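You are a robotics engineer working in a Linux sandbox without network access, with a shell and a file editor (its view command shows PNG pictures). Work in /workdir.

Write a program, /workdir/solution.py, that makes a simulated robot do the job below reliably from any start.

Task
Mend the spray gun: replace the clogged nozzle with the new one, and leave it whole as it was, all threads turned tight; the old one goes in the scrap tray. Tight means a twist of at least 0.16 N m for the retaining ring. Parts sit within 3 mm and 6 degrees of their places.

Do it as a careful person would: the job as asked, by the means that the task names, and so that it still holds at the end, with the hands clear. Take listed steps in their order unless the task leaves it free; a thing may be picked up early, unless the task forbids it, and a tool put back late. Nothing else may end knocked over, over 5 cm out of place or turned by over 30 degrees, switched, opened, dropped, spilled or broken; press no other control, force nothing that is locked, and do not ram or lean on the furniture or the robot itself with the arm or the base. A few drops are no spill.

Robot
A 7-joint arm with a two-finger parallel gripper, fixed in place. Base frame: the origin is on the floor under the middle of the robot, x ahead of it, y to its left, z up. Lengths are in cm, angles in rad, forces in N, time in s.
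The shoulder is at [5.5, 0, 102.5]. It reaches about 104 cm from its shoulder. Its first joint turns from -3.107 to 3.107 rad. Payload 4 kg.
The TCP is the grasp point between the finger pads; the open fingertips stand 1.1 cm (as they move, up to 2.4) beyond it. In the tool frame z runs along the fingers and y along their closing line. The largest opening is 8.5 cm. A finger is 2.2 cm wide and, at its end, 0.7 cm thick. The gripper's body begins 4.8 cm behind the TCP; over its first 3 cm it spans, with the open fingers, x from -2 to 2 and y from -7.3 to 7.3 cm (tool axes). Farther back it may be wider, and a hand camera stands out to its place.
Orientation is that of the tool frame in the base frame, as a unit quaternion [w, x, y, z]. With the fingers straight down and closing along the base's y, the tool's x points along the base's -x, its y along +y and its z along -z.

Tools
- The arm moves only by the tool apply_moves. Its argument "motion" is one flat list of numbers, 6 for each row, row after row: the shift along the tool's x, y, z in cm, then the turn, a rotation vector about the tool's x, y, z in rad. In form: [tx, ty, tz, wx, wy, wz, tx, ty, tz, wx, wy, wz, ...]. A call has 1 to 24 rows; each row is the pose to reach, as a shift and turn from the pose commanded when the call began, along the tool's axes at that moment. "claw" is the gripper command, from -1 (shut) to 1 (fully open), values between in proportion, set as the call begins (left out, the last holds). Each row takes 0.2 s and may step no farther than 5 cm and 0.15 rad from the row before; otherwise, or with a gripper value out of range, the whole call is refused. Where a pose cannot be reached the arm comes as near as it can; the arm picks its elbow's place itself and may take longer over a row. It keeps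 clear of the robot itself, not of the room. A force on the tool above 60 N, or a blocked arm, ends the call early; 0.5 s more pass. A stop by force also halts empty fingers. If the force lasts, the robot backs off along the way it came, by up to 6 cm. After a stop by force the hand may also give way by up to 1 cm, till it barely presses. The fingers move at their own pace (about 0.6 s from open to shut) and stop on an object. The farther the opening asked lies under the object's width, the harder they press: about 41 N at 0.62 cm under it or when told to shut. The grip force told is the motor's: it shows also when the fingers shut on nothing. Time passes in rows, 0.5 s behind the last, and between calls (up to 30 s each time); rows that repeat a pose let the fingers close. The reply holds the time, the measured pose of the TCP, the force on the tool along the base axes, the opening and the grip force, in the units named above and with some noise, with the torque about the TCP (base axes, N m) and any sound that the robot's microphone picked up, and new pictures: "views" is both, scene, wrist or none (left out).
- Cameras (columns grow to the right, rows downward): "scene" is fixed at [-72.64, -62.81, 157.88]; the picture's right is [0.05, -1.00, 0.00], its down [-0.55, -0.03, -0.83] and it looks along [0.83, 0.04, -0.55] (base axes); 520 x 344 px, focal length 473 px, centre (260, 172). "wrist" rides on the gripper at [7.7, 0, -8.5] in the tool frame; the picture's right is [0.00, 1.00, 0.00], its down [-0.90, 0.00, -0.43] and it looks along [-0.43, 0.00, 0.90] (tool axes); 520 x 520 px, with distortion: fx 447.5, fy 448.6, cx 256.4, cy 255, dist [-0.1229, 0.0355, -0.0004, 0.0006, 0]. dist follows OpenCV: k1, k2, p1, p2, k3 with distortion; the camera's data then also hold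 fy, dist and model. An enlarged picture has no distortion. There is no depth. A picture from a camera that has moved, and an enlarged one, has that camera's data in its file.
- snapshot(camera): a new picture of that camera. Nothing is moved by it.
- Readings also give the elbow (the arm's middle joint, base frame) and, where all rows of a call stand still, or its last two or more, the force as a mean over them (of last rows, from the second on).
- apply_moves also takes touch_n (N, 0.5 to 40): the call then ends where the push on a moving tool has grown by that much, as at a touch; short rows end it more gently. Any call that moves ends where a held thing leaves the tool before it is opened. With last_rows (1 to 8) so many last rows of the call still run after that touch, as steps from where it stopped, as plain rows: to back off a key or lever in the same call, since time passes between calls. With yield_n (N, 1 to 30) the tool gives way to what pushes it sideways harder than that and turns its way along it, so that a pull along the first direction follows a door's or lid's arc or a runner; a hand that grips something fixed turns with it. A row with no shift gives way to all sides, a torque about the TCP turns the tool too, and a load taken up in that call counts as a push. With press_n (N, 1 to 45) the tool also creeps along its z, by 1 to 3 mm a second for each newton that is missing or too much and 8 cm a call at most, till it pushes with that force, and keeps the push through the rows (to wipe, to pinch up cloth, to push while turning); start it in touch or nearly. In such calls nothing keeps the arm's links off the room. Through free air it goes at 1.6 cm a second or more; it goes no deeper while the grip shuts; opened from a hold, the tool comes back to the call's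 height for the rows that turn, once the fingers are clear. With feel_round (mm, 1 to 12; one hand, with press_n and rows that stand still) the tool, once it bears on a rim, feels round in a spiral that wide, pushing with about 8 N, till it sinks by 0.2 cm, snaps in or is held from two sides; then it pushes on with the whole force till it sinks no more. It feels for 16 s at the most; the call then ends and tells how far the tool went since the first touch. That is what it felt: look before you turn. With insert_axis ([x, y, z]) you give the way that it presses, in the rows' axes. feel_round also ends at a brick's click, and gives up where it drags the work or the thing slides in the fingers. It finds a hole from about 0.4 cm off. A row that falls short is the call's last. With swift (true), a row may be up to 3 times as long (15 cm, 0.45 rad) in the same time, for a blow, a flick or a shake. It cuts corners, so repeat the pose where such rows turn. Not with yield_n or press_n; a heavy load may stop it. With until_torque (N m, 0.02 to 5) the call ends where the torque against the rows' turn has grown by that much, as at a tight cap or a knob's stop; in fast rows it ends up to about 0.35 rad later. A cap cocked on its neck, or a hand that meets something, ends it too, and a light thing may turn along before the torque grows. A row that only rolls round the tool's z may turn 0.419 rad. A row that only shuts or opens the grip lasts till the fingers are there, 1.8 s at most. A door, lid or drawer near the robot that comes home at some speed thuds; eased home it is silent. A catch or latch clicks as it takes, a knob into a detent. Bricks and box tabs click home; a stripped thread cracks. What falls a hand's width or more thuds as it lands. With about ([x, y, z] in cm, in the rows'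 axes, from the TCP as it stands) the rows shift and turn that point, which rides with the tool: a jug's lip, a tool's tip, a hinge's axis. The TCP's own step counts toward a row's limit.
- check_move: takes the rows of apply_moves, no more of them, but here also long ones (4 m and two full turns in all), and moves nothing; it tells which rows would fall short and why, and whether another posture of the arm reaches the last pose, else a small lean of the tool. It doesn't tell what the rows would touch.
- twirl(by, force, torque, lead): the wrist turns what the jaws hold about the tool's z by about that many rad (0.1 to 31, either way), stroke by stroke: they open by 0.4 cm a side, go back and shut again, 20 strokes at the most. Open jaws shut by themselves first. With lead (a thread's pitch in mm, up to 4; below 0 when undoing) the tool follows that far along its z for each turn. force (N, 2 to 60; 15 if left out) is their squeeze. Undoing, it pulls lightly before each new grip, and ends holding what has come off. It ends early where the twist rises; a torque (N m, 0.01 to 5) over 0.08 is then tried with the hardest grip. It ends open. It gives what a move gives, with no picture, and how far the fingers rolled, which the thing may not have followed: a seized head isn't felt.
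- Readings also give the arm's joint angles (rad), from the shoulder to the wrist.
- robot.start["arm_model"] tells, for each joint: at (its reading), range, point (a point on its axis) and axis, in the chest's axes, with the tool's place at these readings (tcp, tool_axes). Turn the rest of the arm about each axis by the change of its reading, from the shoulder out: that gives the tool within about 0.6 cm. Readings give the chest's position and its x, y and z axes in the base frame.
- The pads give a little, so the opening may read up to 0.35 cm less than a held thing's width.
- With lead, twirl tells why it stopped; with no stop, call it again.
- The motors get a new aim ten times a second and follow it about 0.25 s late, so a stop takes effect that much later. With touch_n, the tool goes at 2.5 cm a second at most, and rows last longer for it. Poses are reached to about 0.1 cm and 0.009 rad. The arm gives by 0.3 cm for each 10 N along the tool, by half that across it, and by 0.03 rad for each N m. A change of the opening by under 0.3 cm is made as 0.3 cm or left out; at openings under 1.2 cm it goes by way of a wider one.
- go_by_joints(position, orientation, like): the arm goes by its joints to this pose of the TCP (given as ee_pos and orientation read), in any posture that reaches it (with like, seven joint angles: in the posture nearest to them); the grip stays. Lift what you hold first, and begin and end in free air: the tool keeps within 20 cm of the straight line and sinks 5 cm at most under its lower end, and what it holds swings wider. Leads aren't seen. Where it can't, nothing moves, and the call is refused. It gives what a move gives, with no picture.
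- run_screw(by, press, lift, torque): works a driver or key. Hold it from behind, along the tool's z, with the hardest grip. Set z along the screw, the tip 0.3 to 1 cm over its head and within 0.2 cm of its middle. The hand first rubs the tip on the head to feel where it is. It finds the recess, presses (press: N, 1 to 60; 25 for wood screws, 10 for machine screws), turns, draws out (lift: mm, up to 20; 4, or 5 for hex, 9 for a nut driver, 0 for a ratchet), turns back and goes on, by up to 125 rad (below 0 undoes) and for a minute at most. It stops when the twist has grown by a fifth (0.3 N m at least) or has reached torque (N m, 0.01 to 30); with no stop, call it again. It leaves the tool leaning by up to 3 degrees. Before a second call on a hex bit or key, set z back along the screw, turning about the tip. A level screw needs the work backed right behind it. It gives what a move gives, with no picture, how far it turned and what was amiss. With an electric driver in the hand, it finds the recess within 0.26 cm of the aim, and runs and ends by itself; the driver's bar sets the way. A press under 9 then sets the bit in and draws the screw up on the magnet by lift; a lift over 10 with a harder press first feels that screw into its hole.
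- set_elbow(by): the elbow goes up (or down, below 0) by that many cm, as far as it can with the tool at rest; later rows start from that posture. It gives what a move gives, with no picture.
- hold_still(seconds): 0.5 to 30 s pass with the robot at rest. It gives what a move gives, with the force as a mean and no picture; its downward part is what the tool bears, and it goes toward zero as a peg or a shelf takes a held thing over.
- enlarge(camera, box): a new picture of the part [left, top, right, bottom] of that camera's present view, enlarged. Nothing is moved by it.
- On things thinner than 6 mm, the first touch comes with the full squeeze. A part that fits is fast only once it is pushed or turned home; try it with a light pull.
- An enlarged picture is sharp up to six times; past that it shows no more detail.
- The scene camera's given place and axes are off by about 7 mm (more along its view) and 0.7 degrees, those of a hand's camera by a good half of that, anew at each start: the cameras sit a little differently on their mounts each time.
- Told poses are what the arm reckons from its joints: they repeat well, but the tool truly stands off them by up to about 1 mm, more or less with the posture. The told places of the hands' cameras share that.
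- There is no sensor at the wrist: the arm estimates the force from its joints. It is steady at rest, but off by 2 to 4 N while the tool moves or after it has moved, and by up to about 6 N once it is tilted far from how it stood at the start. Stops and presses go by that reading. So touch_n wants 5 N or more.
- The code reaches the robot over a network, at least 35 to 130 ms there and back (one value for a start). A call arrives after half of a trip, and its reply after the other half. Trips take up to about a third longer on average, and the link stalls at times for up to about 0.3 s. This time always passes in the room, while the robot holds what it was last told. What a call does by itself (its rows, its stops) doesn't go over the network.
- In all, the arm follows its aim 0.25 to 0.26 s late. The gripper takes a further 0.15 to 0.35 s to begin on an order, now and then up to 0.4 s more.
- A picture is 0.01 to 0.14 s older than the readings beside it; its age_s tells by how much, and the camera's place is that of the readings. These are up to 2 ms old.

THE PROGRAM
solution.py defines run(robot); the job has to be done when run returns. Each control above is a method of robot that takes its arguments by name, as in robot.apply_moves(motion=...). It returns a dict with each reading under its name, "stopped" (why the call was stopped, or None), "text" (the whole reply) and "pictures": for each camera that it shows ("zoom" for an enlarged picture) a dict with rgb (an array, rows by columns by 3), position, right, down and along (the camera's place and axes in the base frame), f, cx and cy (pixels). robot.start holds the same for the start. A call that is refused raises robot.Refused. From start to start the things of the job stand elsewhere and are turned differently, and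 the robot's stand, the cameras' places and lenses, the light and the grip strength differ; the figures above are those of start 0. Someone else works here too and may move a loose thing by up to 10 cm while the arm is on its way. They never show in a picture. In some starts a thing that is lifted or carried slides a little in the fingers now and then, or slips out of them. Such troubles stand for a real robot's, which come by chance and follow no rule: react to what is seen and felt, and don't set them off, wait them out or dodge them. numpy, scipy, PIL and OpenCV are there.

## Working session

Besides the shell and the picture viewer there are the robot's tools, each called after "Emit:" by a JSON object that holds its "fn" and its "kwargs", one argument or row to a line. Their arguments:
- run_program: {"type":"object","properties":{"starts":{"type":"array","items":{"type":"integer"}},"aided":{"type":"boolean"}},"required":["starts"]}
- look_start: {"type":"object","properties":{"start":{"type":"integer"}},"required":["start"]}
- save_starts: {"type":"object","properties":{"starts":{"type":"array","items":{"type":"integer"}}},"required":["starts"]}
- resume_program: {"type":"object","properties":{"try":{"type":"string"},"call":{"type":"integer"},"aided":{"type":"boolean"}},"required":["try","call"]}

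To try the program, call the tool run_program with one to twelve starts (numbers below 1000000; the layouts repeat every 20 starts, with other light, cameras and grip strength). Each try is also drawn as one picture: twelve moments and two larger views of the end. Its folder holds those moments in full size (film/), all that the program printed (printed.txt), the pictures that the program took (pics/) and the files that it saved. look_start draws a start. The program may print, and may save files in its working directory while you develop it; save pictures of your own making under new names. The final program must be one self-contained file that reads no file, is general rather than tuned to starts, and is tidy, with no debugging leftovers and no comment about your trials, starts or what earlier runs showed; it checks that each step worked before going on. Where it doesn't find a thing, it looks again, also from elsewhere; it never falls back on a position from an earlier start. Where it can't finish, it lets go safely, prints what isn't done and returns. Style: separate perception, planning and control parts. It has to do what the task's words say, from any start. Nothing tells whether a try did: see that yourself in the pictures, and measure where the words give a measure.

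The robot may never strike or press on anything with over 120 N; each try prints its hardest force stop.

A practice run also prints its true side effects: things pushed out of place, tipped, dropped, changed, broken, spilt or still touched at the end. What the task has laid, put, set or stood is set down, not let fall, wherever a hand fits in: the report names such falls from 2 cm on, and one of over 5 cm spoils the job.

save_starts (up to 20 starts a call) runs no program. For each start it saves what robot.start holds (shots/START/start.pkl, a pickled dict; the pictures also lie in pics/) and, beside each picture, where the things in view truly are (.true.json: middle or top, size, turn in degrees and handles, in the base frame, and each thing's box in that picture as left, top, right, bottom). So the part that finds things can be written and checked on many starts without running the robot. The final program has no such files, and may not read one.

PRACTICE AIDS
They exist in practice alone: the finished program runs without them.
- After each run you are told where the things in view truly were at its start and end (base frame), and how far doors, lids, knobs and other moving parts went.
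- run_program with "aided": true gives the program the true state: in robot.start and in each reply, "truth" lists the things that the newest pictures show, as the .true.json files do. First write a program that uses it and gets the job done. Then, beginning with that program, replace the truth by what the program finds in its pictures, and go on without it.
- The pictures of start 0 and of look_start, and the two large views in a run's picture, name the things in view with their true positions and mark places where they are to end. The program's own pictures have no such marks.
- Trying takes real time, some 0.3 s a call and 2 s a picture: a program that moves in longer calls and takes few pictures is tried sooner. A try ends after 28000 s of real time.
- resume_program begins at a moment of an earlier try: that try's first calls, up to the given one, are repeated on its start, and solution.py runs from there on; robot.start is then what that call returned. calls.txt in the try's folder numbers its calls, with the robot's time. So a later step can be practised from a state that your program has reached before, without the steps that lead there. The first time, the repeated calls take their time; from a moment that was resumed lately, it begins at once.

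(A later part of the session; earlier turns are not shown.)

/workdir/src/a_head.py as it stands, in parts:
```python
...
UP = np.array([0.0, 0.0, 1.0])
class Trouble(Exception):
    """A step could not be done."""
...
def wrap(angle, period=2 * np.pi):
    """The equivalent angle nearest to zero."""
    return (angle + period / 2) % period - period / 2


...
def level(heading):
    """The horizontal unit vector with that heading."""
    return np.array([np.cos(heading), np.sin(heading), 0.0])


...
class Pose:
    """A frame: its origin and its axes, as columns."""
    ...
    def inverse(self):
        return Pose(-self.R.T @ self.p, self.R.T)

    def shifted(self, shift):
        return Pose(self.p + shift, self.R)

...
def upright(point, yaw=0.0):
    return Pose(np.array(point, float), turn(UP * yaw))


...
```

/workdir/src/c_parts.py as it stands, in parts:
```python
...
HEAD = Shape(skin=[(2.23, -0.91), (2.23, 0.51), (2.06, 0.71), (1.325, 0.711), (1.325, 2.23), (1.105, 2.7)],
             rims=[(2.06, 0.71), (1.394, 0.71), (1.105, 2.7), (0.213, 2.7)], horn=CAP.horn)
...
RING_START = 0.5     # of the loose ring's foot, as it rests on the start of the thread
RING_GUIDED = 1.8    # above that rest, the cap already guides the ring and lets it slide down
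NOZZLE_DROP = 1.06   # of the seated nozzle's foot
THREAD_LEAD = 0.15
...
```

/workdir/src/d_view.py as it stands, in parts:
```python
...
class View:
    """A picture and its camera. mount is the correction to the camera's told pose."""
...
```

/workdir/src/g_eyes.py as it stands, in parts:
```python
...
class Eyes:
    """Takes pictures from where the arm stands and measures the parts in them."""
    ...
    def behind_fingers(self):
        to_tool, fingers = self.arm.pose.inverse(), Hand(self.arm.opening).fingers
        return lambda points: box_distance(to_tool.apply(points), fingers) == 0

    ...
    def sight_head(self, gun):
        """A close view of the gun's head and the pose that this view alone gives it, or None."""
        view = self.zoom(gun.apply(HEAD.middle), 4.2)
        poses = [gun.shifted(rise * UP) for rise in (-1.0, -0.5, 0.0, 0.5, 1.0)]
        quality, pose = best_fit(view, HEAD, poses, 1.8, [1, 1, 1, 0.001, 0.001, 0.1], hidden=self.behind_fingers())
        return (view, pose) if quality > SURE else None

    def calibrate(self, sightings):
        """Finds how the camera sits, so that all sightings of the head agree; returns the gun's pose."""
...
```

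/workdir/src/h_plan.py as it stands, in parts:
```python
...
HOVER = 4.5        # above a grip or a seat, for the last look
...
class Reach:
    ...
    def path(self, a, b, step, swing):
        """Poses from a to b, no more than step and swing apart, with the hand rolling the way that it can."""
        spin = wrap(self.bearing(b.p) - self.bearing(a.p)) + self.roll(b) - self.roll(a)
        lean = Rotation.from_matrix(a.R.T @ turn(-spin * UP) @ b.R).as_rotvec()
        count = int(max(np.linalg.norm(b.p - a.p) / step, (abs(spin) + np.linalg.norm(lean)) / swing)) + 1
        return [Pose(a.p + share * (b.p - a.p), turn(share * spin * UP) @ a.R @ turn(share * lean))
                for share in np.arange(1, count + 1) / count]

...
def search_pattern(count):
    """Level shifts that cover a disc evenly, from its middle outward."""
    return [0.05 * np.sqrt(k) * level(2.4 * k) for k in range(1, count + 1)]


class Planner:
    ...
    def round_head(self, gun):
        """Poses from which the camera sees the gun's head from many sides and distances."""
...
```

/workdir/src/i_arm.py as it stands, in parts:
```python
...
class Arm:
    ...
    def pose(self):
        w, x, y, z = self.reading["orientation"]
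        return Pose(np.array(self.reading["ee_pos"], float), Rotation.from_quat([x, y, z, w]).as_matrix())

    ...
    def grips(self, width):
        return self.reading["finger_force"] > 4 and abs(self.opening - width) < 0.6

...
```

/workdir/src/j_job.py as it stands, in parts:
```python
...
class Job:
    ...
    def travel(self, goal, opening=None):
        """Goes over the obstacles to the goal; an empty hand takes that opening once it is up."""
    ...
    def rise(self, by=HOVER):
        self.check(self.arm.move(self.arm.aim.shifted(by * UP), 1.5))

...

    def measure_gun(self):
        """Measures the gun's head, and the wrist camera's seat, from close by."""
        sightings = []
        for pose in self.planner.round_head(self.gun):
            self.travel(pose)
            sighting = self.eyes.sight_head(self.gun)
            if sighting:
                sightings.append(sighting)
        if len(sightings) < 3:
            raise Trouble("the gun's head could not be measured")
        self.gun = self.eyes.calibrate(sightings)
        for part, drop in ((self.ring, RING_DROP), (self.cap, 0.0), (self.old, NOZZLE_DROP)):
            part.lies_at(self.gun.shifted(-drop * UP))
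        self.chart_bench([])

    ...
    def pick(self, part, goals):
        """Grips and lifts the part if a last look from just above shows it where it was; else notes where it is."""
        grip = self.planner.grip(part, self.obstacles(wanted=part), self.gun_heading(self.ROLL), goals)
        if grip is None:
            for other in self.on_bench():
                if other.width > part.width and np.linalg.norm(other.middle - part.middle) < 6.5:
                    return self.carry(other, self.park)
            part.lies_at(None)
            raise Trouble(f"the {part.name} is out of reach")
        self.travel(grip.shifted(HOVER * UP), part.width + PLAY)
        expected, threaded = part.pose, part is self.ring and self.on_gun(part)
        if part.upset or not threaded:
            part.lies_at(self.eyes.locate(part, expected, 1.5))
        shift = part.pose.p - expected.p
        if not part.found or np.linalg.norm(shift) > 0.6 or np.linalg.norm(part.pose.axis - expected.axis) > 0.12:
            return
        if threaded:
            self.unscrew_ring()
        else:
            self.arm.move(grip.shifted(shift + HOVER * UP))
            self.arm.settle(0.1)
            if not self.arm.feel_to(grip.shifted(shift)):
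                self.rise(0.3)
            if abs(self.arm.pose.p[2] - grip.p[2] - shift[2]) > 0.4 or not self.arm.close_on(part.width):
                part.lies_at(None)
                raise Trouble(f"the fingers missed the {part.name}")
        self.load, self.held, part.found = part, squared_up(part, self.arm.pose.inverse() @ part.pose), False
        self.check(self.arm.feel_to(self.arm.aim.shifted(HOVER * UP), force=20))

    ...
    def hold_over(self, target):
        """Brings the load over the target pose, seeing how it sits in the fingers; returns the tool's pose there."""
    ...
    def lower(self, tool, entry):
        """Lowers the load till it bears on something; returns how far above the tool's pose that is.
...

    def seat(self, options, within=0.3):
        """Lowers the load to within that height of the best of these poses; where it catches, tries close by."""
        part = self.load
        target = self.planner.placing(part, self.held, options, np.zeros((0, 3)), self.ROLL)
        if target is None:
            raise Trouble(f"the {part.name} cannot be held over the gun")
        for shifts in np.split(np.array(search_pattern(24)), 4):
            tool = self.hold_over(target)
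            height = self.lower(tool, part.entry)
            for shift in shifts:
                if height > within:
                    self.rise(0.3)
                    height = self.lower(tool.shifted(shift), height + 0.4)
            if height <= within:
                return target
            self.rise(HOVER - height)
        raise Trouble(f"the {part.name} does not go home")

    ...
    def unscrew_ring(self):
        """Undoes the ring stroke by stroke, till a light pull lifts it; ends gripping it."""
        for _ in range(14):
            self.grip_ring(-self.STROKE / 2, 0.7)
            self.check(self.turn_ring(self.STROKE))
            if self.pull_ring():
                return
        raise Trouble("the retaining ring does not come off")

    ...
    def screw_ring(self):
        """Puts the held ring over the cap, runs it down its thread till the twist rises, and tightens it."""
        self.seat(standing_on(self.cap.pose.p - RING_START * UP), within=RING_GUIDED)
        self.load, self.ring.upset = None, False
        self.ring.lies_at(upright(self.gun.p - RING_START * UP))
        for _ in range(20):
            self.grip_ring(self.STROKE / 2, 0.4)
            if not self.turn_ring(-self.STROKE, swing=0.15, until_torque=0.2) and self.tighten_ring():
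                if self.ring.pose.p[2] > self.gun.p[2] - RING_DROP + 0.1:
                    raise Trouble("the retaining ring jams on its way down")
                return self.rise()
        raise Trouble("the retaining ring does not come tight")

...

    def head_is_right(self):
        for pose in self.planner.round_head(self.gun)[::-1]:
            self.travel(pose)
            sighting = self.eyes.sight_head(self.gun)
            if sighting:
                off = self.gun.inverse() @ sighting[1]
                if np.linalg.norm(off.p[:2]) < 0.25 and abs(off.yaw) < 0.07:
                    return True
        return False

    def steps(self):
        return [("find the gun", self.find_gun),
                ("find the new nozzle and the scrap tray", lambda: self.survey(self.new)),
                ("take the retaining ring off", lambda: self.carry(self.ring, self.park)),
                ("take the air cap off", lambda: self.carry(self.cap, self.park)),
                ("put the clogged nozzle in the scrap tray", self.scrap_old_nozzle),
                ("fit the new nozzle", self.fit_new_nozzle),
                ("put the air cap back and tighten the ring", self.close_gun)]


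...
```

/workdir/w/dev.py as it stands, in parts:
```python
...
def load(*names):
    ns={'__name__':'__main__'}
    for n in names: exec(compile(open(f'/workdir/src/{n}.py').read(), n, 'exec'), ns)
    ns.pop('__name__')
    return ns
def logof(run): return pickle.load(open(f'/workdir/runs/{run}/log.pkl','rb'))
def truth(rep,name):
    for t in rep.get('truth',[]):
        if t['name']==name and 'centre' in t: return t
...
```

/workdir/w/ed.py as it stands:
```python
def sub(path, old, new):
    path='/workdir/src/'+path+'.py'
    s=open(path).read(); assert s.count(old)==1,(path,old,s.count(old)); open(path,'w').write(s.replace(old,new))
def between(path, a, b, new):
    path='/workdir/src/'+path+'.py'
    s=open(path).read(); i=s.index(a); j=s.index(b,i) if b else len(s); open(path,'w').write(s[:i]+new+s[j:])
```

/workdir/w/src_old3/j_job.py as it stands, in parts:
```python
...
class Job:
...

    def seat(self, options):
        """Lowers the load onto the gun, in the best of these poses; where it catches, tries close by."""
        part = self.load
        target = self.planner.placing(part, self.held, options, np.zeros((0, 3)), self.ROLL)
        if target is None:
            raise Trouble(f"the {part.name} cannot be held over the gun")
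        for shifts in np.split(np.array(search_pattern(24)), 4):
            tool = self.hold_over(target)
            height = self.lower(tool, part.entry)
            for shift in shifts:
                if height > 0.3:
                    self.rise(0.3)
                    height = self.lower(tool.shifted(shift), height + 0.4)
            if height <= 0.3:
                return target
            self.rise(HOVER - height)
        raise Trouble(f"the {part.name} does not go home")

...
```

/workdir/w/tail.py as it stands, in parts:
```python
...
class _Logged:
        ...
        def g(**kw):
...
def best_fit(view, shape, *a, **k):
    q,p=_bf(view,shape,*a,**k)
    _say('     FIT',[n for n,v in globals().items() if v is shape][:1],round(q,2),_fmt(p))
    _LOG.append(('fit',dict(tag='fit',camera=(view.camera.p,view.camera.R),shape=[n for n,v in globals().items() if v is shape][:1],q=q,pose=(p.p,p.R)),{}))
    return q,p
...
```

Emit:
{"fn": "run_program", "kwargs": {
  "starts": [131,138,130,134,122,127],
  "aided": true
}}

```text
start 131: the program ran to its end; ended at 865 s after 489 calls; force stops 0; side effects: none; picture: runs/030_start131/film.png
truly, at the start (base frame, cm): new nozzle middle [36.0, -44.9, 75.7], turned 0.0 degrees; air cap middle [26.9, -43.8, 84.4], turned -135.0 degrees; retaining ring middle [26.9, -43.8, 82.5], turned -135.0 degrees; scrap tray top [14.1, -56.6, 74.4], turned -135.0 degrees; scrap tray middle [14.1, -56.6, 75.5], turned -135.0 degrees
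truly, at the end (base frame, cm): new nozzle middle [26.9, -43.8, 83.2], turned 76.0 degrees; air cap middle [26.9, -43.8, 84.4], turned -135.0 degrees; retaining ring middle [26.9, -43.8, 82.5], turned 115.0 degrees; clogged nozzle middle [15.8, -54.9, 76.1], turned -160.0 degrees; scrap tray top [14.1, -56.6, 74.4], turned -135.0 degrees; leaflet middle [42.6, -56.4, 87.3], turned -136.0 degrees; scrap tray middle [14.1, -56.6, 75.5], turned -135.0 degrees; medium masking plug middle [54.4, -19.2, 76.1], turned -135.0 degrees
Done: the gun has its new nozzle and is tight; the clogged nozzle is in the scrap tray.

start 138: the program ran to its end; ended at 1120 s after 678 calls; force stops 0; side effects: none; picture: runs/030_start138/film.png
truly, at the start (base frame, cm): new nozzle middle [7.2, -54.3, 75.7], turned -129.0 degrees; air cap middle [16.3, -54.5, 84.4], turned -135.0 degrees; retaining ring middle [16.3, -54.5, 82.5], turned -135.0 degrees; scrap tray top [3.5, -67.2, 74.4], turned -135.0 degrees; masking cap middle [36.7, -24.1, 76.6], turned -135.0 degrees; leaflet middle [30.6, -66.8, 87.3], turned -141.0 degrees; masking cap middle [41.7, -24.1, 76.6], turned -135.0 degrees; medium masking plug middle [43.8, -29.8, 76.1], turned -135.0 degrees
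truly, at the end (base frame, cm): new nozzle middle [16.3, -54.4, 83.2], turned -50.0 degrees; air cap middle [16.3, -54.4, 84.4], turned -136.0 degrees; retaining ring middle [16.3, -54.5, 82.5], turned 161.0 degrees; clogged nozzle middle [4.2, -65.4, 76.1], turned 151.0 degrees; scrap tray top [3.5, -67.2, 74.4], turned -135.0 degrees; leaflet middle [30.6, -66.8, 87.3], turned -141.0 degrees; scrap tray middle [3.5, -67.2, 75.5], turned -135.0 degrees; masking cap middle [36.7, -24.1, 76.6], turned -135.0 degrees; medium masking plug middle [43.8, -29.8, 76.1], turned -135.0 degrees; masking cap middle [41.7, -24.1, 76.6], turned -135.0 degrees
Mishap: the retaining ring does not go home.
Done: the gun has its new nozzle and is tight; the clogged nozzle is in the scrap tray.

start 130: the program ran to its end; ended at 1661 s after 1063 calls; force stops 0; side effects: none; picture: runs/030_start130/film.png
truly, at the start (base frame, cm): new nozzle middle [17.7, -55.7, 75.7], turned 168.0 degrees; air cap middle [23.3, -61.5, 84.4], turned -135.0 degrees; retaining ring middle [23.3, -61.5, 82.5], turned -135.0 degrees; scrap tray top [10.6, -74.2, 74.4], turned -135.0 degrees; masking cap middle [43.8, -31.2, 76.6], turned -135.0 degrees; masking cap middle [48.8, -31.1, 76.6], turned -135.0 degrees; masking cap middle [48.9, -26.1, 76.6], turned -135.0 degrees; medium masking plug middle [50.8, -36.8, 76.1], turned -135.0 degrees; medium masking plug middle [54.5, -33.2, 76.1], turned -135.0 degrees
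truly, at the end (base frame, cm): new nozzle middle [23.3, -61.6, 83.2], turned 130.0 degrees; air cap middle [23.3, -61.6, 84.4], turned -131.0 degrees; retaining ring middle [23.3, -61.5, 82.5], turned -167.0 degrees; clogged nozzle middle [12.4, -72.6, 76.1], turned 30.0 degrees; scrap tray top [10.6, -74.3, 74.4], turned -135.0 degrees; leaflet middle [31.7, -81.3, 87.3], turned -132.0 degrees; scrap tray middle [10.6, -74.3, 75.5], turned -135.0 degrees; masking cap middle [43.8, -31.2, 76.6], turned -135.0 degrees; medium masking plug middle [50.8, -36.8, 76.1], turned -135.0 degrees; masking cap middle [48.8, -31.1, 76.6], turned -135.0 degrees
Mishap: the new nozzle slipped out of the fingers.
Mishap: the air cap slipped out of the fingers.
Mishap: the air cap slipped out of the fingers.
Done: the gun has its new nozzle and is tight; the clogged nozzle is in the scrap tray.

start 134: the program ran to its end; ended at 1001 s after 584 calls; force stops 0; side effects: none; picture: runs/030_start134/film.png
truly, at the start (base frame, cm): new nozzle middle [31.2, -30.7, 75.7], turned 111.0 degrees; air cap middle [30.4, -47.4, 84.4], turned -135.0 degrees; retaining ring middle [30.4, -47.4, 82.5], turned -135.0 degrees; scrap tray top [17.7, -60.1, 74.4], turned -135.0 degrees; scrap tray middle [17.7, -60.1, 75.5], turned -135.0 degrees; leaflet middle [43.1, -61.2, 87.3], turned -141.0 degrees
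truly, at the end (base frame, cm): new nozzle middle [30.4, -47.4, 83.2], turned 117.0 degrees; air cap middle [30.5, -47.4, 84.4], turned -134.0 degrees; retaining ring middle [30.4, -47.4, 82.5], turned 83.0 degrees; clogged nozzle middle [19.3, -59.4, 76.1], turned 111.0 degrees; scrap tray top [17.7, -60.1, 74.4], turned -135.0 degrees; leaflet middle [43.1, -61.2, 87.3], turned -141.0 degrees; scrap tray middle [17.7, -60.1, 75.5], turned -135.0 degrees; masking cap middle [50.8, -17.1, 76.6], turned -135.0 degrees; medium masking plug middle [57.9, -22.7, 76.1], turned -135.0 degrees; masking cap middle [55.9, -17.0, 76.6], turned -135.0 degrees
Mishap: the retaining ring slipped out of the fingers.
Done: the gun has its new nozzle and is tight; the clogged nozzle is in the scrap tray.

start 122: the program ran to its end; ended at 992 s after 576 calls; force stops 0; side effects: none; picture: runs/030_start122/film.png
truly, at the start (base frame, cm): new nozzle middle [34.4, -54.5, 75.7], turned -167.0 degrees; air cap middle [23.3, -54.4, 84.4], turned -135.0 degrees; retaining ring middle [23.3, -54.4, 82.5], turned -135.0 degrees; scrap tray top [10.6, -67.2, 74.4], turned -135.0 degrees; masking cap middle [43.8, -24.1, 76.6], turned -135.0 degrees; masking cap middle [48.8, -24.0, 76.6], turned -135.0 degrees; masking cap middle [48.9, -19.0, 76.6], turned -135.0 degrees; medium masking plug middle [50.8, -29.8, 76.1], turned -135.0 degrees
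truly, at the end (base frame, cm): new nozzle middle [23.3, -54.5, 83.2], turned -146.0 degrees; air cap middle [23.3, -54.5, 84.4], turned -135.0 degrees; retaining ring middle [23.3, -54.4, 82.5], turned -19.0 degrees; clogged nozzle middle [12.3, -65.5, 76.1], turned -150.0 degrees; scrap tray top [10.6, -67.2, 74.4], turned -135.0 degrees; leaflet middle [37.2, -72.4, 87.3], turned -137.0 degrees; scrap tray middle [10.6, -67.2, 75.5], turned -135.0 degrees; masking cap middle [43.8, -24.1, 76.6], turned -135.0 degrees; medium masking plug middle [50.8, -29.8, 76.1], turned -135.0 degrees; masking cap middle [48.8, -24.0, 76.6], turned -135.0 degrees
Done: the gun has its new nozzle and is tight; the clogged nozzle is in the scrap tray.

start 127: the program ran to its end; ended at 914 s after 519 calls; force stops 0; side effects: none; picture: runs/030_start127/film.png
truly, at the start (base frame, cm): new nozzle middle [53.7, -32.6, 75.7], turned -114.0 degrees; air cap middle [33.9, -43.8, 84.4], turned -135.0 degrees; retaining ring middle [33.9, -43.8, 82.5], turned -135.0 degrees; scrap tray top [21.2, -56.6, 74.4], turned -135.0 degrees; scrap tray middle [21.2, -56.6, 75.5], turned -135.0 degrees
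truly, at the end (base frame, cm): new nozzle middle [33.9, -43.9, 83.2], turned -51.0 degrees; air cap middle [33.9, -43.8, 84.4], turned -134.0 degrees; retaining ring middle [33.9, -43.8, 82.5], turned 60.0 degrees; clogged nozzle middle [23.0, -54.9, 76.1], turned -170.0 degrees; scrap tray top [21.2, -56.6, 74.4], turned -135.0 degrees; leaflet middle [56.7, -52.8, 87.3], turned -136.0 degrees; scrap tray middle [21.2, -56.6, 75.5], turned -135.0 degrees; masking cap middle [54.4, -13.5, 76.6], turned -135.0 degrees; medium masking plug middle [61.4, -19.2, 76.1], turned -135.0 degrees; masking cap middle [59.4, -13.4, 76.6], turned -135.0 degrees
Done: the gun has its new nozzle and is tight; the clogged nozzle is in the scrap tray.
```

```bash
cd /workdir && for d in runs/030_*; do echo "== $d"; grep "OFFSET\|LOWER ret\|HEADCHECK\|TIGHT True\|truth air cap.*84.4" $d/trace.txt | awk '{if($0!=p)print; p=$0}' | tr -s ' ' | tr '\n' ';' | sed 's/truth air cap/cap/g; s/retaining ring//g'; echo; done
```

```text
== runs/030_start122
 cap [23.3, -54.4, 84.4] -135.0 0; LOWER  0.08; cap [23.3, -54.4, 84.4] -135.0 0; cap [23.3, -54.5, 84.4] -135.0 0; OFFSET [-0.12 -0.15 0. ]; cap [23.3, -54.5, 84.4] -135.0 0; LOWER  2.43; LOWER  2.38; LOWER  2.3; LOWER  2.34; LOWER  2.27; LOWER  2.28; LOWER  2.3; cap [23.3, -54.4, 84.4] -134.0 0; LOWER  2.71; LOWER  2.7; LOWER  2.67; LOWER  2.65; LOWER  2.64; cap [23.3, -54.5, 84.4] -134.0 0; LOWER  2.72; LOWER  2.64; LOWER  2.65; LOWER  2.64; LOWER  0.0; TIGHT True 0.52 0.93; cap [23.3, -54.5, 84.4] -134.0 0; HEADCHECK True; cap [23.3, -54.5, 84.4] -135.0 0; LOWER  0.06; cap [23.3, -54.5, 84.4] -135.0 0; OFFSET [-0.18 -0.02 0. ]; cap [23.3, -54.5, 84.4] -135.0 0; LOWER  1.62; TIGHT True 0.41 0.93; cap [23.3, -54.5, 84.4] -135.0 0; HEADCHECK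 True;
== runs/030_start127
 cap [33.9, -43.8, 84.4] -135.0 0; LOWER  0.08; cap [33.9, -43.8, 84.4] -135.0 0; cap [34.0, -43.9, 84.4] -135.0 0; OFFSET [-0.12 0.15 0. ]; cap [34.0, -43.9, 84.4] -135.0 0; LOWER  1.66; TIGHT True 0.7 0.93; cap [33.9, -43.8, 84.4] -153.0 0; HEADCHECK True; cap [33.9, -43.9, 84.4] -153.0 0; LOWER  0.06; cap [33.9, -43.9, 84.4] -153.0 0; cap [33.9, -43.9, 84.4] -135.0 0; OFFSET [-0.23 0.01 0. ]; cap [33.9, -43.9, 84.4] -135.0 0; LOWER  2.7; LOWER  2.73; LOWER  2.7; LOWER  1.62; TIGHT True 0.59 0.93; cap [33.9, -43.8, 84.4] -134.0 0; HEADCHECK True;
== runs/030_start130
 cap [23.3, -61.5, 84.4] -135.0 0; cap [23.2, -61.5, 84.4] -135.0 0; LOWER  0.04; cap [23.2, -61.5, 84.4] -135.0 0; cap [23.3, -61.5, 84.4] -133.0 0; OFFSET [ 0.02 -0.18 0. ]; cap [23.3, -61.5, 84.4] -133.0 0; LOWER  2.63; LOWER  2.61; LOWER  2.6; LOWER  2.57; LOWER  2.55; LOWER  2.51; LOWER  2.49; cap [23.3, -61.5, 84.4] -133.0 0; LOWER  2.7; LOWER  2.71; LOWER  1.63; TIGHT True 0.44 0.93; cap [23.3, -61.5, 84.4] -137.0 0; HEADCHECK True; cap [23.3, -61.5, 84.4] -137.0 0; LOWER  0.07; cap [23.3, -61.5, 84.4] -137.0 0; cap [23.3, -61.6, 84.4] -134.0 0; OFFSET [ 0.03 -0.2 0. ]; cap [23.3, -61.6, 84.4] -134.0 0; LOWER  2.25; LOWER  2.24; LOWER  2.18; LOWER  2.21; LOWER  2.2; LOWER  2.13; cap [23.3, -61.6, 84.4] -134.0 0; LOWER  2.62; LOWER  2.57; LOWER  1.62; TIGHT True 0.55 0.93; cap [23.3, -61.5, 84.4] -146.0 0; HEADCHECK False; cap [23.3, -61.5, 84.4] -146.0 0; LOWER  0.06; cap [23.3, -61.5, 84.4] -146.0 0; cap [23.2, -61.5, 84.4] -144.0 0; cap [23.3, -61.6, 84.4] -133.0 0; OFFSET [-0.12 -0.1 0. ]; cap [23.3, -61.6, 84.4] -133.0 0; LOWER  2.27; LOWER  2.25; LOWER  2.13; LOWER  2.18; LOWER  2.12; LOWER  2.15; cap [23.3, -61.5, 84.4] -130.0 0; LOWER  2.65; LOWER  2.6; LOWER  0.39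; TIGHT True 0.45 0.93; cap [23.3, -61.6, 84.4] -131.0 0; HEADCHECK True;
== runs/030_start131
 cap [26.9, -43.8, 84.4] -135.0 0; cap [27.0, -43.9, 84.4] -137.0 0; LOWER  0.04; cap [27.0, -43.9, 84.4] -137.0 0; cap [26.9, -43.9, 84.4] -134.0 0; OFFSET [-0.19 -0.16 0. ]; cap [26.9, -43.9, 84.4] -134.0 0; LOWER  2.32; LOWER  2.29; LOWER  2.25; LOWER  2.31; LOWER  2.27; LOWER  2.29; LOWER  2.28; cap [26.9, -43.8, 84.4] -134.0 0; LOWER  2.74; LOWER  2.73; LOWER  2.74; LOWER  2.72; LOWER  2.74; LOWER  1.64; TIGHT True 0.67 0.93; cap [26.9, -43.8, 84.4] -134.0 0; HEADCHECK True; cap [26.9, -43.9, 84.4] -134.0 0; LOWER  0.05; cap [26.9, -43.9, 84.4] -134.0 0; cap [26.9, -43.8, 84.4] -135.0 0; OFFSET [0.17 0.17 0. ]; cap [26.9, -43.8, 84.4] -135.0 0; LOWER  2.34; LOWER  2.33; LOWER  2.34; LOWER  2.32; LOWER  2.33; cap [26.9, -43.8, 84.4] -135.0 0; LOWER  2.73; LOWER  1.63; TIGHT True 0.81 0.93; cap [26.9, -43.8, 84.4] -135.0 0; HEADCHECK True;
== runs/030_start134
 cap [30.4, -47.4, 84.4] -135.0 0; LOWER  -0.0; cap [30.4, -47.4, 84.4] -135.0 0; cap [30.4, -47.4, 84.4] -134.0 0; OFFSET [-0.21 -0.07 0. ]; cap [30.4, -47.4, 84.4] -134.0 0; LOWER  2.44; LOWER  2.45; LOWER  2.43; LOWER  2.45; LOWER  2.42; LOWER  2.46; cap [30.4, -47.4, 84.4] -134.0 0; LOWER  1.65; TIGHT True 0.59 0.93; cap [30.4, -47.5, 84.4] -134.0 0; HEADCHECK True; cap [30.5, -47.3, 84.4] -133.0 0; cap [30.5, -47.4, 84.4] -133.0 0; LOWER  0.05; cap [30.5, -47.4, 84.4] -133.0 0; cap [30.5, -47.4, 84.4] -134.0 0; OFFSET [0.1 0.16 0. ]; cap [30.5, -47.4, 84.4] -134.0 0; LOWER  2.66; LOWER  2.56; LOWER  2.5; LOWER  2.52; LOWER  2.51; cap [30.5, -47.4, 84.4] -134.0 0; LOWER  2.69; LOWER  0.42; TIGHT True 0.62 0.93; cap [30.5, -47.4, 84.4] -134.0 0; HEADCHECK True;
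== runs/030_start138
 cap [16.3, -54.5, 84.4] -135.0 0; cap [16.4, -54.4, 84.4] -134.0 0; LOWER  0.07; cap [16.4, -54.4, 84.4] -134.0 0; cap [16.2, -54.4, 84.4] -135.0 0; OFFSET [0.19 0.12 0. ]; cap [16.2, -54.4, 84.4] -135.0 0; LOWER  2.64; LOWER  2.5; LOWER  2.34; LOWER  2.02; LOWER  2.06; LOWER  2.11; LOWER  2.01; cap [16.3, -54.4, 84.4] -136.0 0; LOWER  2.02; LOWER  2.01; LOWER  2.03; LOWER  2.0; LOWER  2.02; LOWER  2.01; LOWER  2.0; cap [16.2, -54.5, 84.4] -134.0 0; LOWER  2.0; LOWER  2.04; LOWER  2.03; LOWER  2.0; LOWER  2.02; LOWER  2.03; cap [16.3, -54.6, 84.4] -134.0 0; LOWER  1.98; LOWER  2.01; LOWER  2.03; LOWER  2.04; LOWER  2.02; LOWER  2.08; LOWER  2.02; cap [16.4, -54.3, 84.4] -139.0 0; OFFSET [-0.06 -0.19 0. ]; cap [16.3, -54.5, 84.4] -139.0 0; cap [16.2, -54.5, 84.4] -139.0 0; LOWER  2.23; LOWER  2.29; LOWER  2.26; LOWER  2.28; LOWER  2.21; cap [16.2, -54.6, 84.4] -144.0 0; LOWER  2.28; LOWER  1.5; TIGHT True 0.6 0.93; cap [16.2, -54.5, 84.4] -142.0 0; HEADCHECK False; cap [16.4, -54.4, 84.4] -142.0 0; LOWER  0.05; cap [16.4, -54.4, 84.4] -142.0 0; cap [16.3, -54.4, 84.4] -134.0 0; OFFSET [-0.2 0.02 0. ]; cap [16.3, -54.4, 84.4] -134.0 0; LOWER  2.48; LOWER  2.21; LOWER  2.14; LOWER  2.17; LOWER  2.16; LOWER  2.21; cap [16.3, -54.3, 84.4] -135.0 0; LOWER  2.73; LOWER  2.76; LOWER  0.01; TIGHT True 0.68 0.93; cap [16.3, -54.4, 84.4] -136.0 0; HEADCHECK True;
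```

```bash
cd /workdir && n=$(grep -n "LOWER retaining ring 1.66" runs/030_start127/trace.txt | cut -d: -f1); sed -n "$((n-3)),$((n+90))p" runs/030_start127/trace.txt | grep -v "truth \(clog\|new\)" | sed 's/close_gun\/carry\///; s/take\///; s/screw_ring\///; s/; the commanded.*//' | cut -c1-170 | awk 'NR<22 || /FIT|HEADCH|truth|enlarge/'
```

```text
182 t=323.9 seat/lower apply_moves 2  [33.85, -43.79, 87.96] [0.2, -1.7, -1.2] 0.14 4.44 31.2  
183 t=324.9 seat/lower apply_moves 2  [33.82, -43.7, 87.97] [0.6, -0.8, -0.7] 0.09 4.44 30.1  
184 t=327.9 seat/lower apply_moves 16 {'touch_n': 7.0} [33.85, -43.73, 86.3] [0.2, -1.4, 0.0] 0.05 4.44 30.6 stopped in row 12: the force on the tool changed by as much a
     LOWER retaining ring 1.66
185 t=328.9 grip_ring apply_moves 1 {'claw': 0.38} [33.85, -43.72, 86.29] [0.2, -1.3, -0.5] 0.07 5.85 0.1  
186 t=330.2 grip_ring/travel apply_moves 3  [33.79, -43.71, 90.31] [1.8, -0.3, -1.1] -0.02 5.85 0.1  
187 t=334.8 grip_ring/travel apply_moves 20  [33.96, -43.84, 89.13] [0.7, 0.1, -0.6] 0.11 5.85 0.1  
188 t=337.6 grip_ring apply_moves 11 {'touch_n': 7.0} [34.02, -43.89, 84.64] [0.6, 0.0, -0.2] 0.15 5.85 0.1  
189 t=338.8 grip_ring apply_moves 1 {'claw': -0.04} [34.0, -43.82, 84.64] [0.9, 0.0, -0.5] 0.12 4.68 25.2  
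190 t=343.7 turn_ring apply_moves 22 {'until_torque': 0.2} [34.05, -43.83, 84.6] [1.0, -0.2, 0.8] 0.01 4.68 24.3  
191 t=344.9 grip_ring apply_moves 1 {'claw': 0.38} [34.04, -43.83, 84.49] [1.0, -0.4, -1.2] -0.06 5.85 0.1  
192 t=349.5 grip_ring apply_moves 20  [34.07, -43.84, 84.6] [1.3, 0.1, -0.1] -0.08 5.85 0.1  
193 t=351.4 grip_ring apply_moves 6  [34.05, -43.88, 84.57] [0.2, 0.1, -0.9] -0.04 5.85 0.2  
194 t=353.4 grip_ring apply_moves 1 {'claw': -0.04} [34.05, -43.89, 84.61] [0.2, -0.6, -0.9] -0.03 4.65 19.3  
195 t=358.8 turn_ring apply_moves 22 {'until_torque': 0.2} [34.08, -43.85, 84.48] [0.9, 0.4, 0.8] 0.0 4.65 19.1  
196 t=360.0 grip_ring apply_moves 1 {'claw': 0.38} [34.07, -43.86, 84.47] [0.5, -0.2, 0.0] -0.01 5.85 0.0  
197 t=364.6 grip_ring apply_moves 20  [34.07, -43.86, 84.44] [-0.2, -1.3, -1.5] -0.04 5.85 0.0  
198 t=366.3 grip_ring apply_moves 6  [34.04, -43.89, 84.5] [1.2, -0.3, -0.9] -0.12 5.85 0.1  
199 t=367.5 grip_ring apply_moves 1 {'claw': -0.04} [34.04, -43.83, 84.51] [0.3, -0.3, -0.4] -0.07 4.47 18.2  
200 t=370.6 turn_ring apply_moves 22 {'until_torque': 0.2} [34.02, -43.88, 84.48] [0.0, -0.3, -0.7] 0.1 4.47 18.6 stopped in row 9: the torque grew by the amount asked
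201 t=371.8 tighten_ring apply_moves 1 {'claw': 0.19} [34.02, -43.88, 84.48] [0.0, 0.0, -0.6] 0.11 5.13 0.0  
```

```bash
cd /workdir && for s in 127 130 138; do grep -B12 "HEADCHECK" runs/030_start$s/trace.txt | grep "FIT\|HEADCH\|truth air\|enlarge" | cut -c1-130; done; cat w/fits.py | head -40
```

```text
        truth air cap [33.9, -43.8, 84.4] -153.0 0
     FIT ['HEAD'] 0.44 p=[34.05, -43.85, 82.53] axis=[-0.001, 0.002, 1.0] yaw=40.3
300 t= close_gun/head_is_right/sight_head/zoom enlarge  {'camera': 'wrist', 'box': [144, 153, 360, 369]} None None 0 None None  [(
        truth air cap [33.9, -43.8, 84.4] -153.0 0
     FIT ['HEAD'] 0.53 p=[34.05, -43.88, 82.57] axis=[0.0, 0.001, 1.0] yaw=41.1
     HEADCHECK True
518 t= close_gun/head_is_right/sight_head/zoom enlarge  {'camera': 'wrist', 'box': [134, 162, 370, 398]} None None 0 None None  [(
        truth air cap [33.9, -43.8, 84.4] -134.0 0
     FIT ['HEAD'] 0.62 p=[34.04, -43.88, 82.58] axis=[-0.002, -0.0, 1.0] yaw=46.3
     HEADCHECK True
422 t= close_gun/head_is_right/sight_head/zoom enlarge  {'camera': 'wrist', 'box': [137, 163, 378, 404]} None None 0 None None  [(
        truth air cap [23.3, -61.5, 84.4] -137.0 0
     FIT ['HEAD'] 0.68 p=[23.21, -61.61, 82.64] axis=[-0.002, 0.001, 1.0] yaw=42.6
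     HEADCHECK True
733 t= close_gun/head_is_right/sight_head/zoom enlarge  {'camera': 'wrist', 'box': [150, 151, 365, 366]} None None 0 None None  [(
        truth air cap [23.3, -61.5, 84.4] -146.0 0
     FIT ['HEAD'] 0.77 p=[23.26, -61.61, 82.7] axis=[-0.001, -0.003, 1.0] yaw=33.2
735 t= close_gun/head_is_right/sight_head/zoom enlarge  {'camera': 'wrist', 'box': [170, 130, 348, 309]} None None 0 None None  [(
        truth air cap [23.3, -61.5, 84.4] -146.0 0
     FIT ['HEAD'] 0.71 p=[23.24, -61.61, 82.59] axis=[-0.003, -0.003, 1.0] yaw=33.1
     HEADCHECK False
1062 t= close_gun/head_is_right/sight_head/zoom enlarge  {'camera': 'wrist', 'box': [140, 162, 381, 403]} None None 0 None None  [
        truth air cap [23.3, -61.6, 84.4] -131.0 0
     FIT ['HEAD'] 0.61 p=[23.18, -61.64, 82.7] axis=[-0.001, -0.003, 1.0] yaw=48.8
     HEADCHECK True
        truth air cap [16.2, -54.5, 84.4] -142.0 0
     FIT ['HEAD'] 0.64 p=[16.36, -54.39, 82.83] axis=[-0.001, -0.004, 1.0] yaw=37.1
495 t= close_gun/head_is_right/sight_head/zoom enlarge  {'camera': 'wrist', 'box': [172, 132, 345, 304]} None None 0 None None  [(
        truth air cap [16.2, -54.5, 84.4] -142.0 0
     FIT ['HEAD'] 0.57 p=[16.32, -54.45, 82.7] axis=[-0.002, -0.001, 1.0] yaw=37.2
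     HEADCHECK False
677 t= close_gun/head_is_right/sight_head/zoom enlarge  {'camera': 'wrist', 'box': [142, 161, 372, 391]} None None 0 None None  [(
        truth air cap [16.3, -54.4, 84.4] -136.0 0
     FIT ['HEAD'] 0.57 p=[16.3, -54.34, 82.78] axis=[0.001, 0.004, 1.0] yaw=45.1
     HEADCHECK True
"""fits.py run shape|all [call numbers]: draws the logged fits on their pictures"""
from dev import *
globals().update(load('a_head','b_shape','c_parts','d_view'))
run=sys.argv[1]; want=[int(a) for a in sys.argv[2:]]
L=logof(run); ims=[]; n=-1
for name,kw,rep in L:
    if name!='fit':
        n+=1
        if rep.get('pictures',{}).get('zoom'): picture,at=rep['pictures']['zoom'],n
    elif at in want:
        v=View(picture); v.camera=Pose(*kw['camera']); im=v.rgb.copy()
        dots(im,outline(v,globals()[kw['shape'][0]],Pose(*kw['pose']))[1],r=0.8)
        cv2.putText(im,f"{at} {kw['q']:.2f}",(5,20),0,0.7,(255,255,0),2); ims.append(im)
grid(ims,min(len(ims),3),520,'/workdir/w/m.png')
```

```bash
cd /workdir/w && python3 - <<'EOF'
from ed import *
sub('j_job','''    def seat(self, options, within=0.3):
        """Lowers the load to within that height of the best of these poses; where it catches, tries close by."""''','''    def seat(self, options):
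        """Lowers the load onto the gun, in the best of these poses; where it catches, tries close by."""''')
sub('j_job','if height > within:','if height > 0.3:')
sub('j_job','if height <= within:','if height <= 0.3:')
sub('j_job',', within=RING_GUIDED)',')')
sub('c_parts','RING_GUIDED = 1.8    # above that rest, the cap already guides the ring and lets it slide down\n','')
EOF
cat dev.py | head -30
cat > t16.py <<'EOF'
from dev import *
import glob,re,os
globals().update(load('a_head','b_shape','c_parts','d_view'))
def pose(r):
    w,x,y,z=r['orientation']; return Pose(np.array(r['ee_pos']),Rotation.from_quat([x,y,z,w]).as_matrix())
head=lambda p: np.arctan2(p.R[0,1],-p.R[1,1])
for d in sorted(sum((glob.glob(f'/workdir/runs/{a}') for a in sys.argv[1:]),[])):
    run=os.path.basename(d); L=logof(run); txt=open(d+'/trace.txt').read()
    gun=np.array(eval(re.search(r'GUN p=(\[.*?\])',txt).group(1)))
    tool=None; out={}; lows=[float(x) for x in re.findall(r'LOWER retaining ring (\S+)',txt[txt.index('screw_ring'):])]
    last=''; grips=[]
    for name,kw,rep in L:
        if 'ee_pos' in rep: tool=pose(rep)
        tag=kw.get('tag','')
        if name=='fit':
            P=Pose(*kw['pose'])
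            if kw['shape']==['CAP'] and last.endswith('fit/locate/zoom'): out['cap']=(P,tool)
            if kw['shape']==['RING'] and 'in_hand' in last and 'screw_ring' not in last and 'off' not in out: out['off']=tool.inverse()@P
            if kw['shape']==['RING'] and 'in_hand' in last and 'screw_ring' in last and 'catch' not in out: out['on']=tool.inverse()@P
        else:
            last=tag
            if 'pull_ring' in tag: out['lift']=tool
            if 'screw_ring/seat/lower' in tag and rep['stopped'] and 'catch' not in out: out['catch']=tool
            if 'screw_ring/seat/lower' in tag and 'catch' not in out and tool.p[2]>87.3: out['entry']=tool
            if 'unscrew_ring' in tag and ('turn_ring' in tag or kw.get('claw',1)<0): grips.append(tool)
    A=np.array([g.R[:2,1] for g in grips]); b=np.array([g.R[:2,1]@(g.p-gun)[:2] for g in grips])
    mean=np.mean([g.p for g in grips],axis=0)-gun
    c=out['catch']; ring=(c@out['on']).p
    f=lambda v: '(%+.2f %+.2f)'%tuple(v[:2])
    T=lambda v: c.R.T@np.r_[v[:2],0]
    print(run[-3:], 'n',len(lows), 'dhead cap %4d lift %4d'%(np.degrees(wrap(head(c)-head(out['cap'][1]))),np.degrees(wrap(head(c)-head(out['lift'])))),
      'cap-gun',f(T(out['cap'][0].p-gun)),'ring-cap',f(T(ring-out['cap'][0].p)),'ring-gun',f(T(ring-gun)),'touch-gun',f(T(mean)),'lift-gun',f(T((out['lift']@out['off']).p-gun)),'off',f(out['off'].p),'on',f(out['on'].p),'tilt %.1f'%np.degrees((c@out['on']).tilt))
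EOF
python3 t16.py '028_*' '029_*'
```

```text
import sys, pickle, glob, numpy as np, cv2
sys.path.insert(0,'/workdir/w')
def load(*names):
    ns={'__name__':'__main__'}
    for n in names: exec(compile(open(f'/workdir/src/{n}.py').read(), n, 'exec'), ns)
    ns.pop('__name__')
    return ns
def logof(run): return pickle.load(open(f'/workdir/runs/{run}/log.pkl','rb'))
def truth(rep,name):
    for t in rep.get('truth',[]):
        if t['name']==name and 'centre' in t: return t
def grid(ims, cols, size, out):
    rows=(len(ims)+cols-1)//cols
    W=np.zeros((rows*size,cols*size,3),np.uint8)
    for i,im in enumerate(ims):
        if im.ndim==2: im=np.dstack([im]*3)
        k=size/max(im.shape[:2]); im=cv2.resize(im,(int(im.shape[1]*k),int(im.shape[0]*k)),interpolation=cv2.INTER_AREA)
        W[(i//cols)*size:(i//cols)*size+im.shape[0],(i%cols)*size:(i%cols)*size+im.shape[1]]=im
    cv2.imwrite(out,W[...,::-1])
def dots(im, uv, col=(255,255,0), r=1):
    for u,v in uv:
        if np.isfinite(u) and abs(u)<5000 and abs(v)<5000: cv2.circle(im,(int(round(u*8)),int(round(v*8))),int(r*8),col,-1,cv2.LINE_AA,3)
    return im

import json
def pic(run,name):
    d=json.load(open(f'/workdir/runs/{run}/pics/{name}.json')); d={k:np.array(v) if isinstance(v,list) else v for k,v in d.items()}
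    d['rgb']=cv2.imread(f'/workdir/runs/{run}/pics/{name}.png')[...,::-1].copy(); return d
np.set_printoptions(suppress=True,linewidth=200)
120 n 4 dhead cap   -5 lift -135 cap-gun (+0.04 -0.08) ring-cap (-0.03 +0.08) ring-gun (+0.02 -0.01) touch-gun (+0.05 -0.02) lift-gun (+0.01 +0.05) off (-0.06 -0.02) on (+0.00 +0.03) tilt 0.2
121 n 2 dhead cap  -45 lift -135 cap-gun (+0.04 +0.10) ring-cap (-0.02 -0.13) ring-gun (+0.03 -0.04) touch-gun (+0.01 -0.07) lift-gun (+0.07 +0.11) off (-0.14 -0.06) on (-0.02 +0.05) tilt 0.1
122 n 2 dhead cap    4 lift -136 cap-gun (+0.04 +0.00) ring-cap (-0.05 -0.03) ring-gun (-0.01 -0.03) touch-gun (+0.03 +0.03) lift-gun (-0.03 -0.00) off (-0.02 +0.02) on (+0.02 -0.07) tilt 0.1
123 n 2 dhead cap   -6 lift -135 cap-gun (+0.00 +0.01) ring-cap (+0.01 -0.07) ring-gun (+0.01 -0.07) touch-gun (+0.05 -0.09) lift-gun (-0.03 +0.06) off (-0.07 -0.07) on (+0.09 +0.05) tilt 0.4
124 n 2 dhead cap   85 lift -135 cap-gun (+0.10 +0.01) ring-cap (-0.05 +0.02) ring-gun (+0.05 +0.03) touch-gun (+0.00 +0.04) lift-gun (-0.01 +0.00) off (-0.05 +0.02) on (+0.03 -0.00) tilt 0.3
125 n 2 dhead cap    5 lift -136 cap-gun (+0.04 -0.00) ring-cap (-0.01 -0.00) ring-gun (+0.02 -0.00) touch-gun (-0.01 +0.06) lift-gun (-0.01 +0.01) off (+0.00 +0.03) on (-0.05 -0.06) tilt 0.3
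126 n 2 dhead cap    6 lift -135 cap-gun (+0.06 +0.05) ring-cap (-0.02 -0.07) ring-gun (+0.04 -0.02) touch-gun (+0.03 +0.04) lift-gun (-0.04 +0.03) off (-0.01 -0.01) on (-0.04 -0.07) tilt 0.1
127 n 2 dhead cap   -4 lift -135 cap-gun (+0.01 +0.05) ring-cap (+0.01 -0.08) ring-gun (+0.03 -0.03) touch-gun (-0.01 +0.06) lift-gun (+0.06 +0.07) off (-0.08 +0.01) on (+0.08 -0.08) tilt 0.0
128 n 2 dhead cap   -4 lift -135 cap-gun (-0.02 +0.01) ring-cap (+0.02 -0.01) ring-gun (-0.00 +0.00) touch-gun (+0.02 -0.03) lift-gun (-0.05 -0.08) off (+0.06 -0.02) on (-0.12 +0.06) tilt 0.3
129 n 2 dhead cap    6 lift -135 cap-gun (+0.02 -0.06) ring-cap (+0.03 +0.07) ring-gun (+0.05 +0.01) touch-gun (+0.05 +0.05) lift-gun (-0.22 -0.09) off (+0.18 +0.01) on (+0.00 -0.05) tilt 0.1
130 n 3 dhead cap   -5 lift -136 cap-gun (-0.01 -0.01) ring-cap (+0.03 -0.02) ring-gun (+0.01 -0.04) touch-gun (-0.05 -0.03) lift-gun (+0.01 +0.13) off (-0.08 -0.05) on (-0.07 +0.11) tilt 0.4
131 n 11 dhead cap    6 lift -135 cap-gun (+0.00 +0.04) ring-cap (+0.01 +0.00) ring-gun (+0.02 +0.05) touch-gun (-0.03 +0.10) lift-gun (-0.02 -0.14) off (+0.11 +0.07) on (+0.21 -0.07) tilt 0.3
132 n 2 dhead cap    6 lift -135 cap-gun (+0.05 +0.02) ring-cap (-0.07 -0.06) ring-gun (-0.03 -0.03) touch-gun (+0.01 +0.04) lift-gun (-0.02 +0.01) off (-0.01 -0.01) on (+0.01 -0.07) tilt 0.4
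133 n 2 dhead cap    2 lift -135 cap-gun (+0.03 +0.02) ring-cap (+0.01 -0.01) ring-gun (+0.04 +0.01) touch-gun (+0.02 +0.08) lift-gun (-0.02 -0.03) off (+0.00 +0.02) on (+0.05 -0.07) tilt 0.3
134 n 3 dhead cap    4 lift -136 cap-gun (+0.02 -0.08) ring-cap (-0.02 -0.07) ring-gun (+0.00 -0.15) touch-gun (+0.03 -0.01) lift-gun (+0.06 +0.01) off (-0.03 +0.01) on (-0.02 +0.11) tilt 0.1
135 n 2 dhead cap    5 lift -135 cap-gun (+0.03 -0.05) ring-cap (-0.01 +0.07) ring-gun (+0.02 +0.02) touch-gun (-0.04 +0.04) lift-gun (-0.01 -0.05) off (+0.03 +0.08) on (+0.08 -0.06) tilt 0.3
136 n 2 dhead cap   86 lift -135 cap-gun (-0.02 +0.04) ring-cap (-0.02 -0.05) ring-gun (-0.03 -0.01) touch-gun (+0.02 -0.06) lift-gun (+0.06 +0.10) off (-0.14 -0.02) on (-0.08 +0.04) tilt 0.1
137 n 2 dhead cap  -14 lift -135 cap-gun (-0.01 +0.03) ring-cap (+0.02 -0.04) ring-gun (+0.01 -0.01) touch-gun (-0.06 -0.01) lift-gun (+0.09 -0.05) off (-0.03 +0.06) on (-0.01 -0.00) tilt 0.3
138 n 5 dhead cap   87 lift -135 cap-gun (+0.03 +0.02) ring-cap (+0.04 -0.05) ring-gun (+0.07 -0.03) touch-gun (+0.08 +0.08) lift-gun (-0.29 -0.16) off (+0.29 -0.03) on (-0.06 -0.02) tilt 0.2
139 n 2 dhead cap   90 lift -136 cap-gun (+0.06 -0.07) ring-cap (-0.00 +0.10) ring-gun (+0.06 +0.03) touch-gun (-0.00 +0.06) lift-gun (-0.08 -0.09) off (+0.06 +0.02) on (+0.11 -0.03) tilt 0.1
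140 n 2 dhead cap    4 lift -136 cap-gun (+0.06 -0.00) ring-cap (-0.00 -0.04) ring-gun (+0.05 -0.05) touch-gun (+0.00 +0.07) lift-gun (+0.07 +0.07) off (-0.26 +0.05) on (+0.09 -0.08) tilt 0.1
143 n 2 dhead cap  102 lift -133 cap-gun (-0.00 -0.01) ring-cap (-0.04 -0.01) ring-gun (-0.04 -0.02) touch-gun (-0.05 +0.01) lift-gun (+0.17 -0.04) off (-0.08 +0.07) on (+0.04 -0.02) tilt 0.2
```

```bash
cd /workdir/w && python3 - <<'EOF'
from ed import *
between('j_job','        for shifts in np.split(np.array(search_pattern(24)), 4):','        raise Trouble(f"the {part.name} does not go home")','''        for shift in search_pattern(20):
            height = self.lower(self.hold_over(target.shifted(shift)), part.entry)
            if height < 0.3:
                return target
            self.rise(HOVER - height)
''')
sub('h_plan','[0.05 * np.sqrt(k) * level(2.4 * k) for k in range(1, count + 1)]','[0.07 * np.sqrt(k) * level(2.4 * k) for k in range(count)]')
between('j_job','    def measure_gun(self):','        for part, drop in ((self.ring','''    def sight_head(self):
        """Looks at the gun's head from many sides; returns the sightings."""
        sightings = []
        for pose in self.planner.round_head(self.gun):
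            self.travel(pose)
            sightings.append(self.eyes.sight_head(self.gun))
        return list(filter(None, sightings))

    def measure_gun(self):
        """Measures the gun's head, and the wrist camera's seat, from close by."""
        sightings = self.sight_head()
        if len(sightings) < 3:
            raise Trouble("the gun's head could not be measured")
        self.gun = self.eyes.calibrate(sightings)
''')
between('j_job','    def head_is_right(self):','    def steps(self):','''    def head_is_right(self):
        """Whether the cap and the ring are seen to stand as they stood at first."""
        offs = [self.gun.inverse() @ pose for _, pose in self.sight_head()]
        if len(offs) < 3:
            return False
        x, y, yaw = np.median([[*off.p[:2], wrap(off.yaw, np.pi)] for off in offs], axis=0)
        return np.hypot(x, y) < 0.25 and abs(yaw) < 0.07

''')
sub('g_eyes','''        poses = [gun.shifted(rise * UP) for rise in (-1.0, -0.5, 0.0, 0.5, 1.0)]
        quality, pose = best_fit(view, HEAD, poses, 1.8, [1, 1, 1, 0.001, 0.001, 0.1], hidden=self.behind_fingers())
''','''        spread, hidden = [1, 1, 1, 0.001, 0.001, 0.2], self.behind_fingers()
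        poses = [gun.shifted(rise * UP) for rise in (-1.0, -0.5, 0.0, 0.5, 1.0)]
        _, pose = best_fit(view, HEAD, poses, 1.8, spread, hidden=hidden)
        poses = [upright(pose.p, gun.yaw + yaw) for yaw in np.arange(-8, 8) * np.pi / 16]
        quality, pose = best_fit(view, HEAD, poses, 0.3, spread, hidden=hidden)
''')
EOF
cat > t17.py <<'EOF'
from dev import *
import os,re,time
globals().update(load('a_head','b_shape','c_parts','d_view','e_spot','f_chart','g_eyes'))
def pose(r):
    w,x,y,z=r['orientation']; return Pose(np.array(r['ee_pos']),Rotation.from_quat([x,y,z,w]).as_matrix())
for run in sys.argv[1:]:
    L=logof(run); txt=open(f'/workdir/runs/{run}/trace.txt').read()
    m=re.search(r'GUN p=(\[.*?\]).*yaw=(\S+)',txt); gun=upright(eval(m.group(1)),np.radians(float(m.group(2))))
    out=[]
    for i,(name,kw,rep) in enumerate(L):
        if 'ee_pos' in rep: last=rep
        if 'sight_head' in kw.get('tag','') and name=='enlarge':
            v=View(rep['pictures']['zoom']); v.camera=Pose(*L[i+1][1]['camera'])
            e=Eyes.__new__(Eyes); e.zoom=lambda *a:v; e.arm=type('A',(),dict(pose=pose(last),opening=last['grip_width']))
            t=time.time(); s=e.sight_head(gun); tr=truth(rep,'air cap')
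            out.append(f"{(tr['yaw']+135+90)%180-90 if tr else None}:" + (f"{np.degrees(wrap(s[1].yaw-np.pi/4,np.pi)):.1f}" if s else '-'))
    print(run,round(np.degrees(gun.yaw)-45,1),' '.join(out),round(time.time()-t,2))
EOF
python3 t17.py 030_start127 030_start130 030_start138 029_start131 029_start143 029_start139 028_start124
```

```text
030_start127 -0.2 0.0:-0.2 0.0:-0.1 0.0:-0.3 0.0:-0.2 0.0:-0.4 0.0:0.2 -18.0:-18.5 -18.0:-18.2 1.0:1.4 1.26
030_start130 0.1 0.0:-0.5 0.0:0.0 0.0:-0.1 0.0:-0.4 0.0:0.1 0.0:0.6 -2.0:-2.4 -11.0:-11.5 -11.0:-11.7 -11.0:-11.9 -11.0:-11.8 -11.0:-11.8 -11.0:-11.9 4.0:3.8 1.39
030_start138 -0.3 0.0:-0.9 0.0:-0.3 0.0:-0.4 0.0:-0.6 0.0:-0.2 0.0:0.1 -7.0:-7.6 -7.0:-8.4 -7.0:-7.9 -7.0:-9.0 -7.0:-7.9 -7.0:-7.8 -1.0:0.4 1.33
029_start131 -0.3 0.0:-0.7 0.0:-0.4 0.0:-0.5 0.0:-0.4 0.0:-0.4 0.0:-0.2 -4.0:-4.4 1.48
029_start143 0.1 0.0:0.0 0.0:0.1 0.0:0.1 0.0:0.2 0.0:0.5 0.0:0.3 -1.0:-0.1 1.2
029_start139 -0.6 0.0:-1.3 0.0:-0.7 0.0:-1.2 0.0:-0.9 0.0:-0.7 0.0:-0.5 0.0:-0.8 1.45
028_start124 0.2 0.0:0.0 0.0:0.5 0.0:-0.1 0.0:0.3 0.0:1.0 0.0:1.0 0.0:0.5 1.62
```

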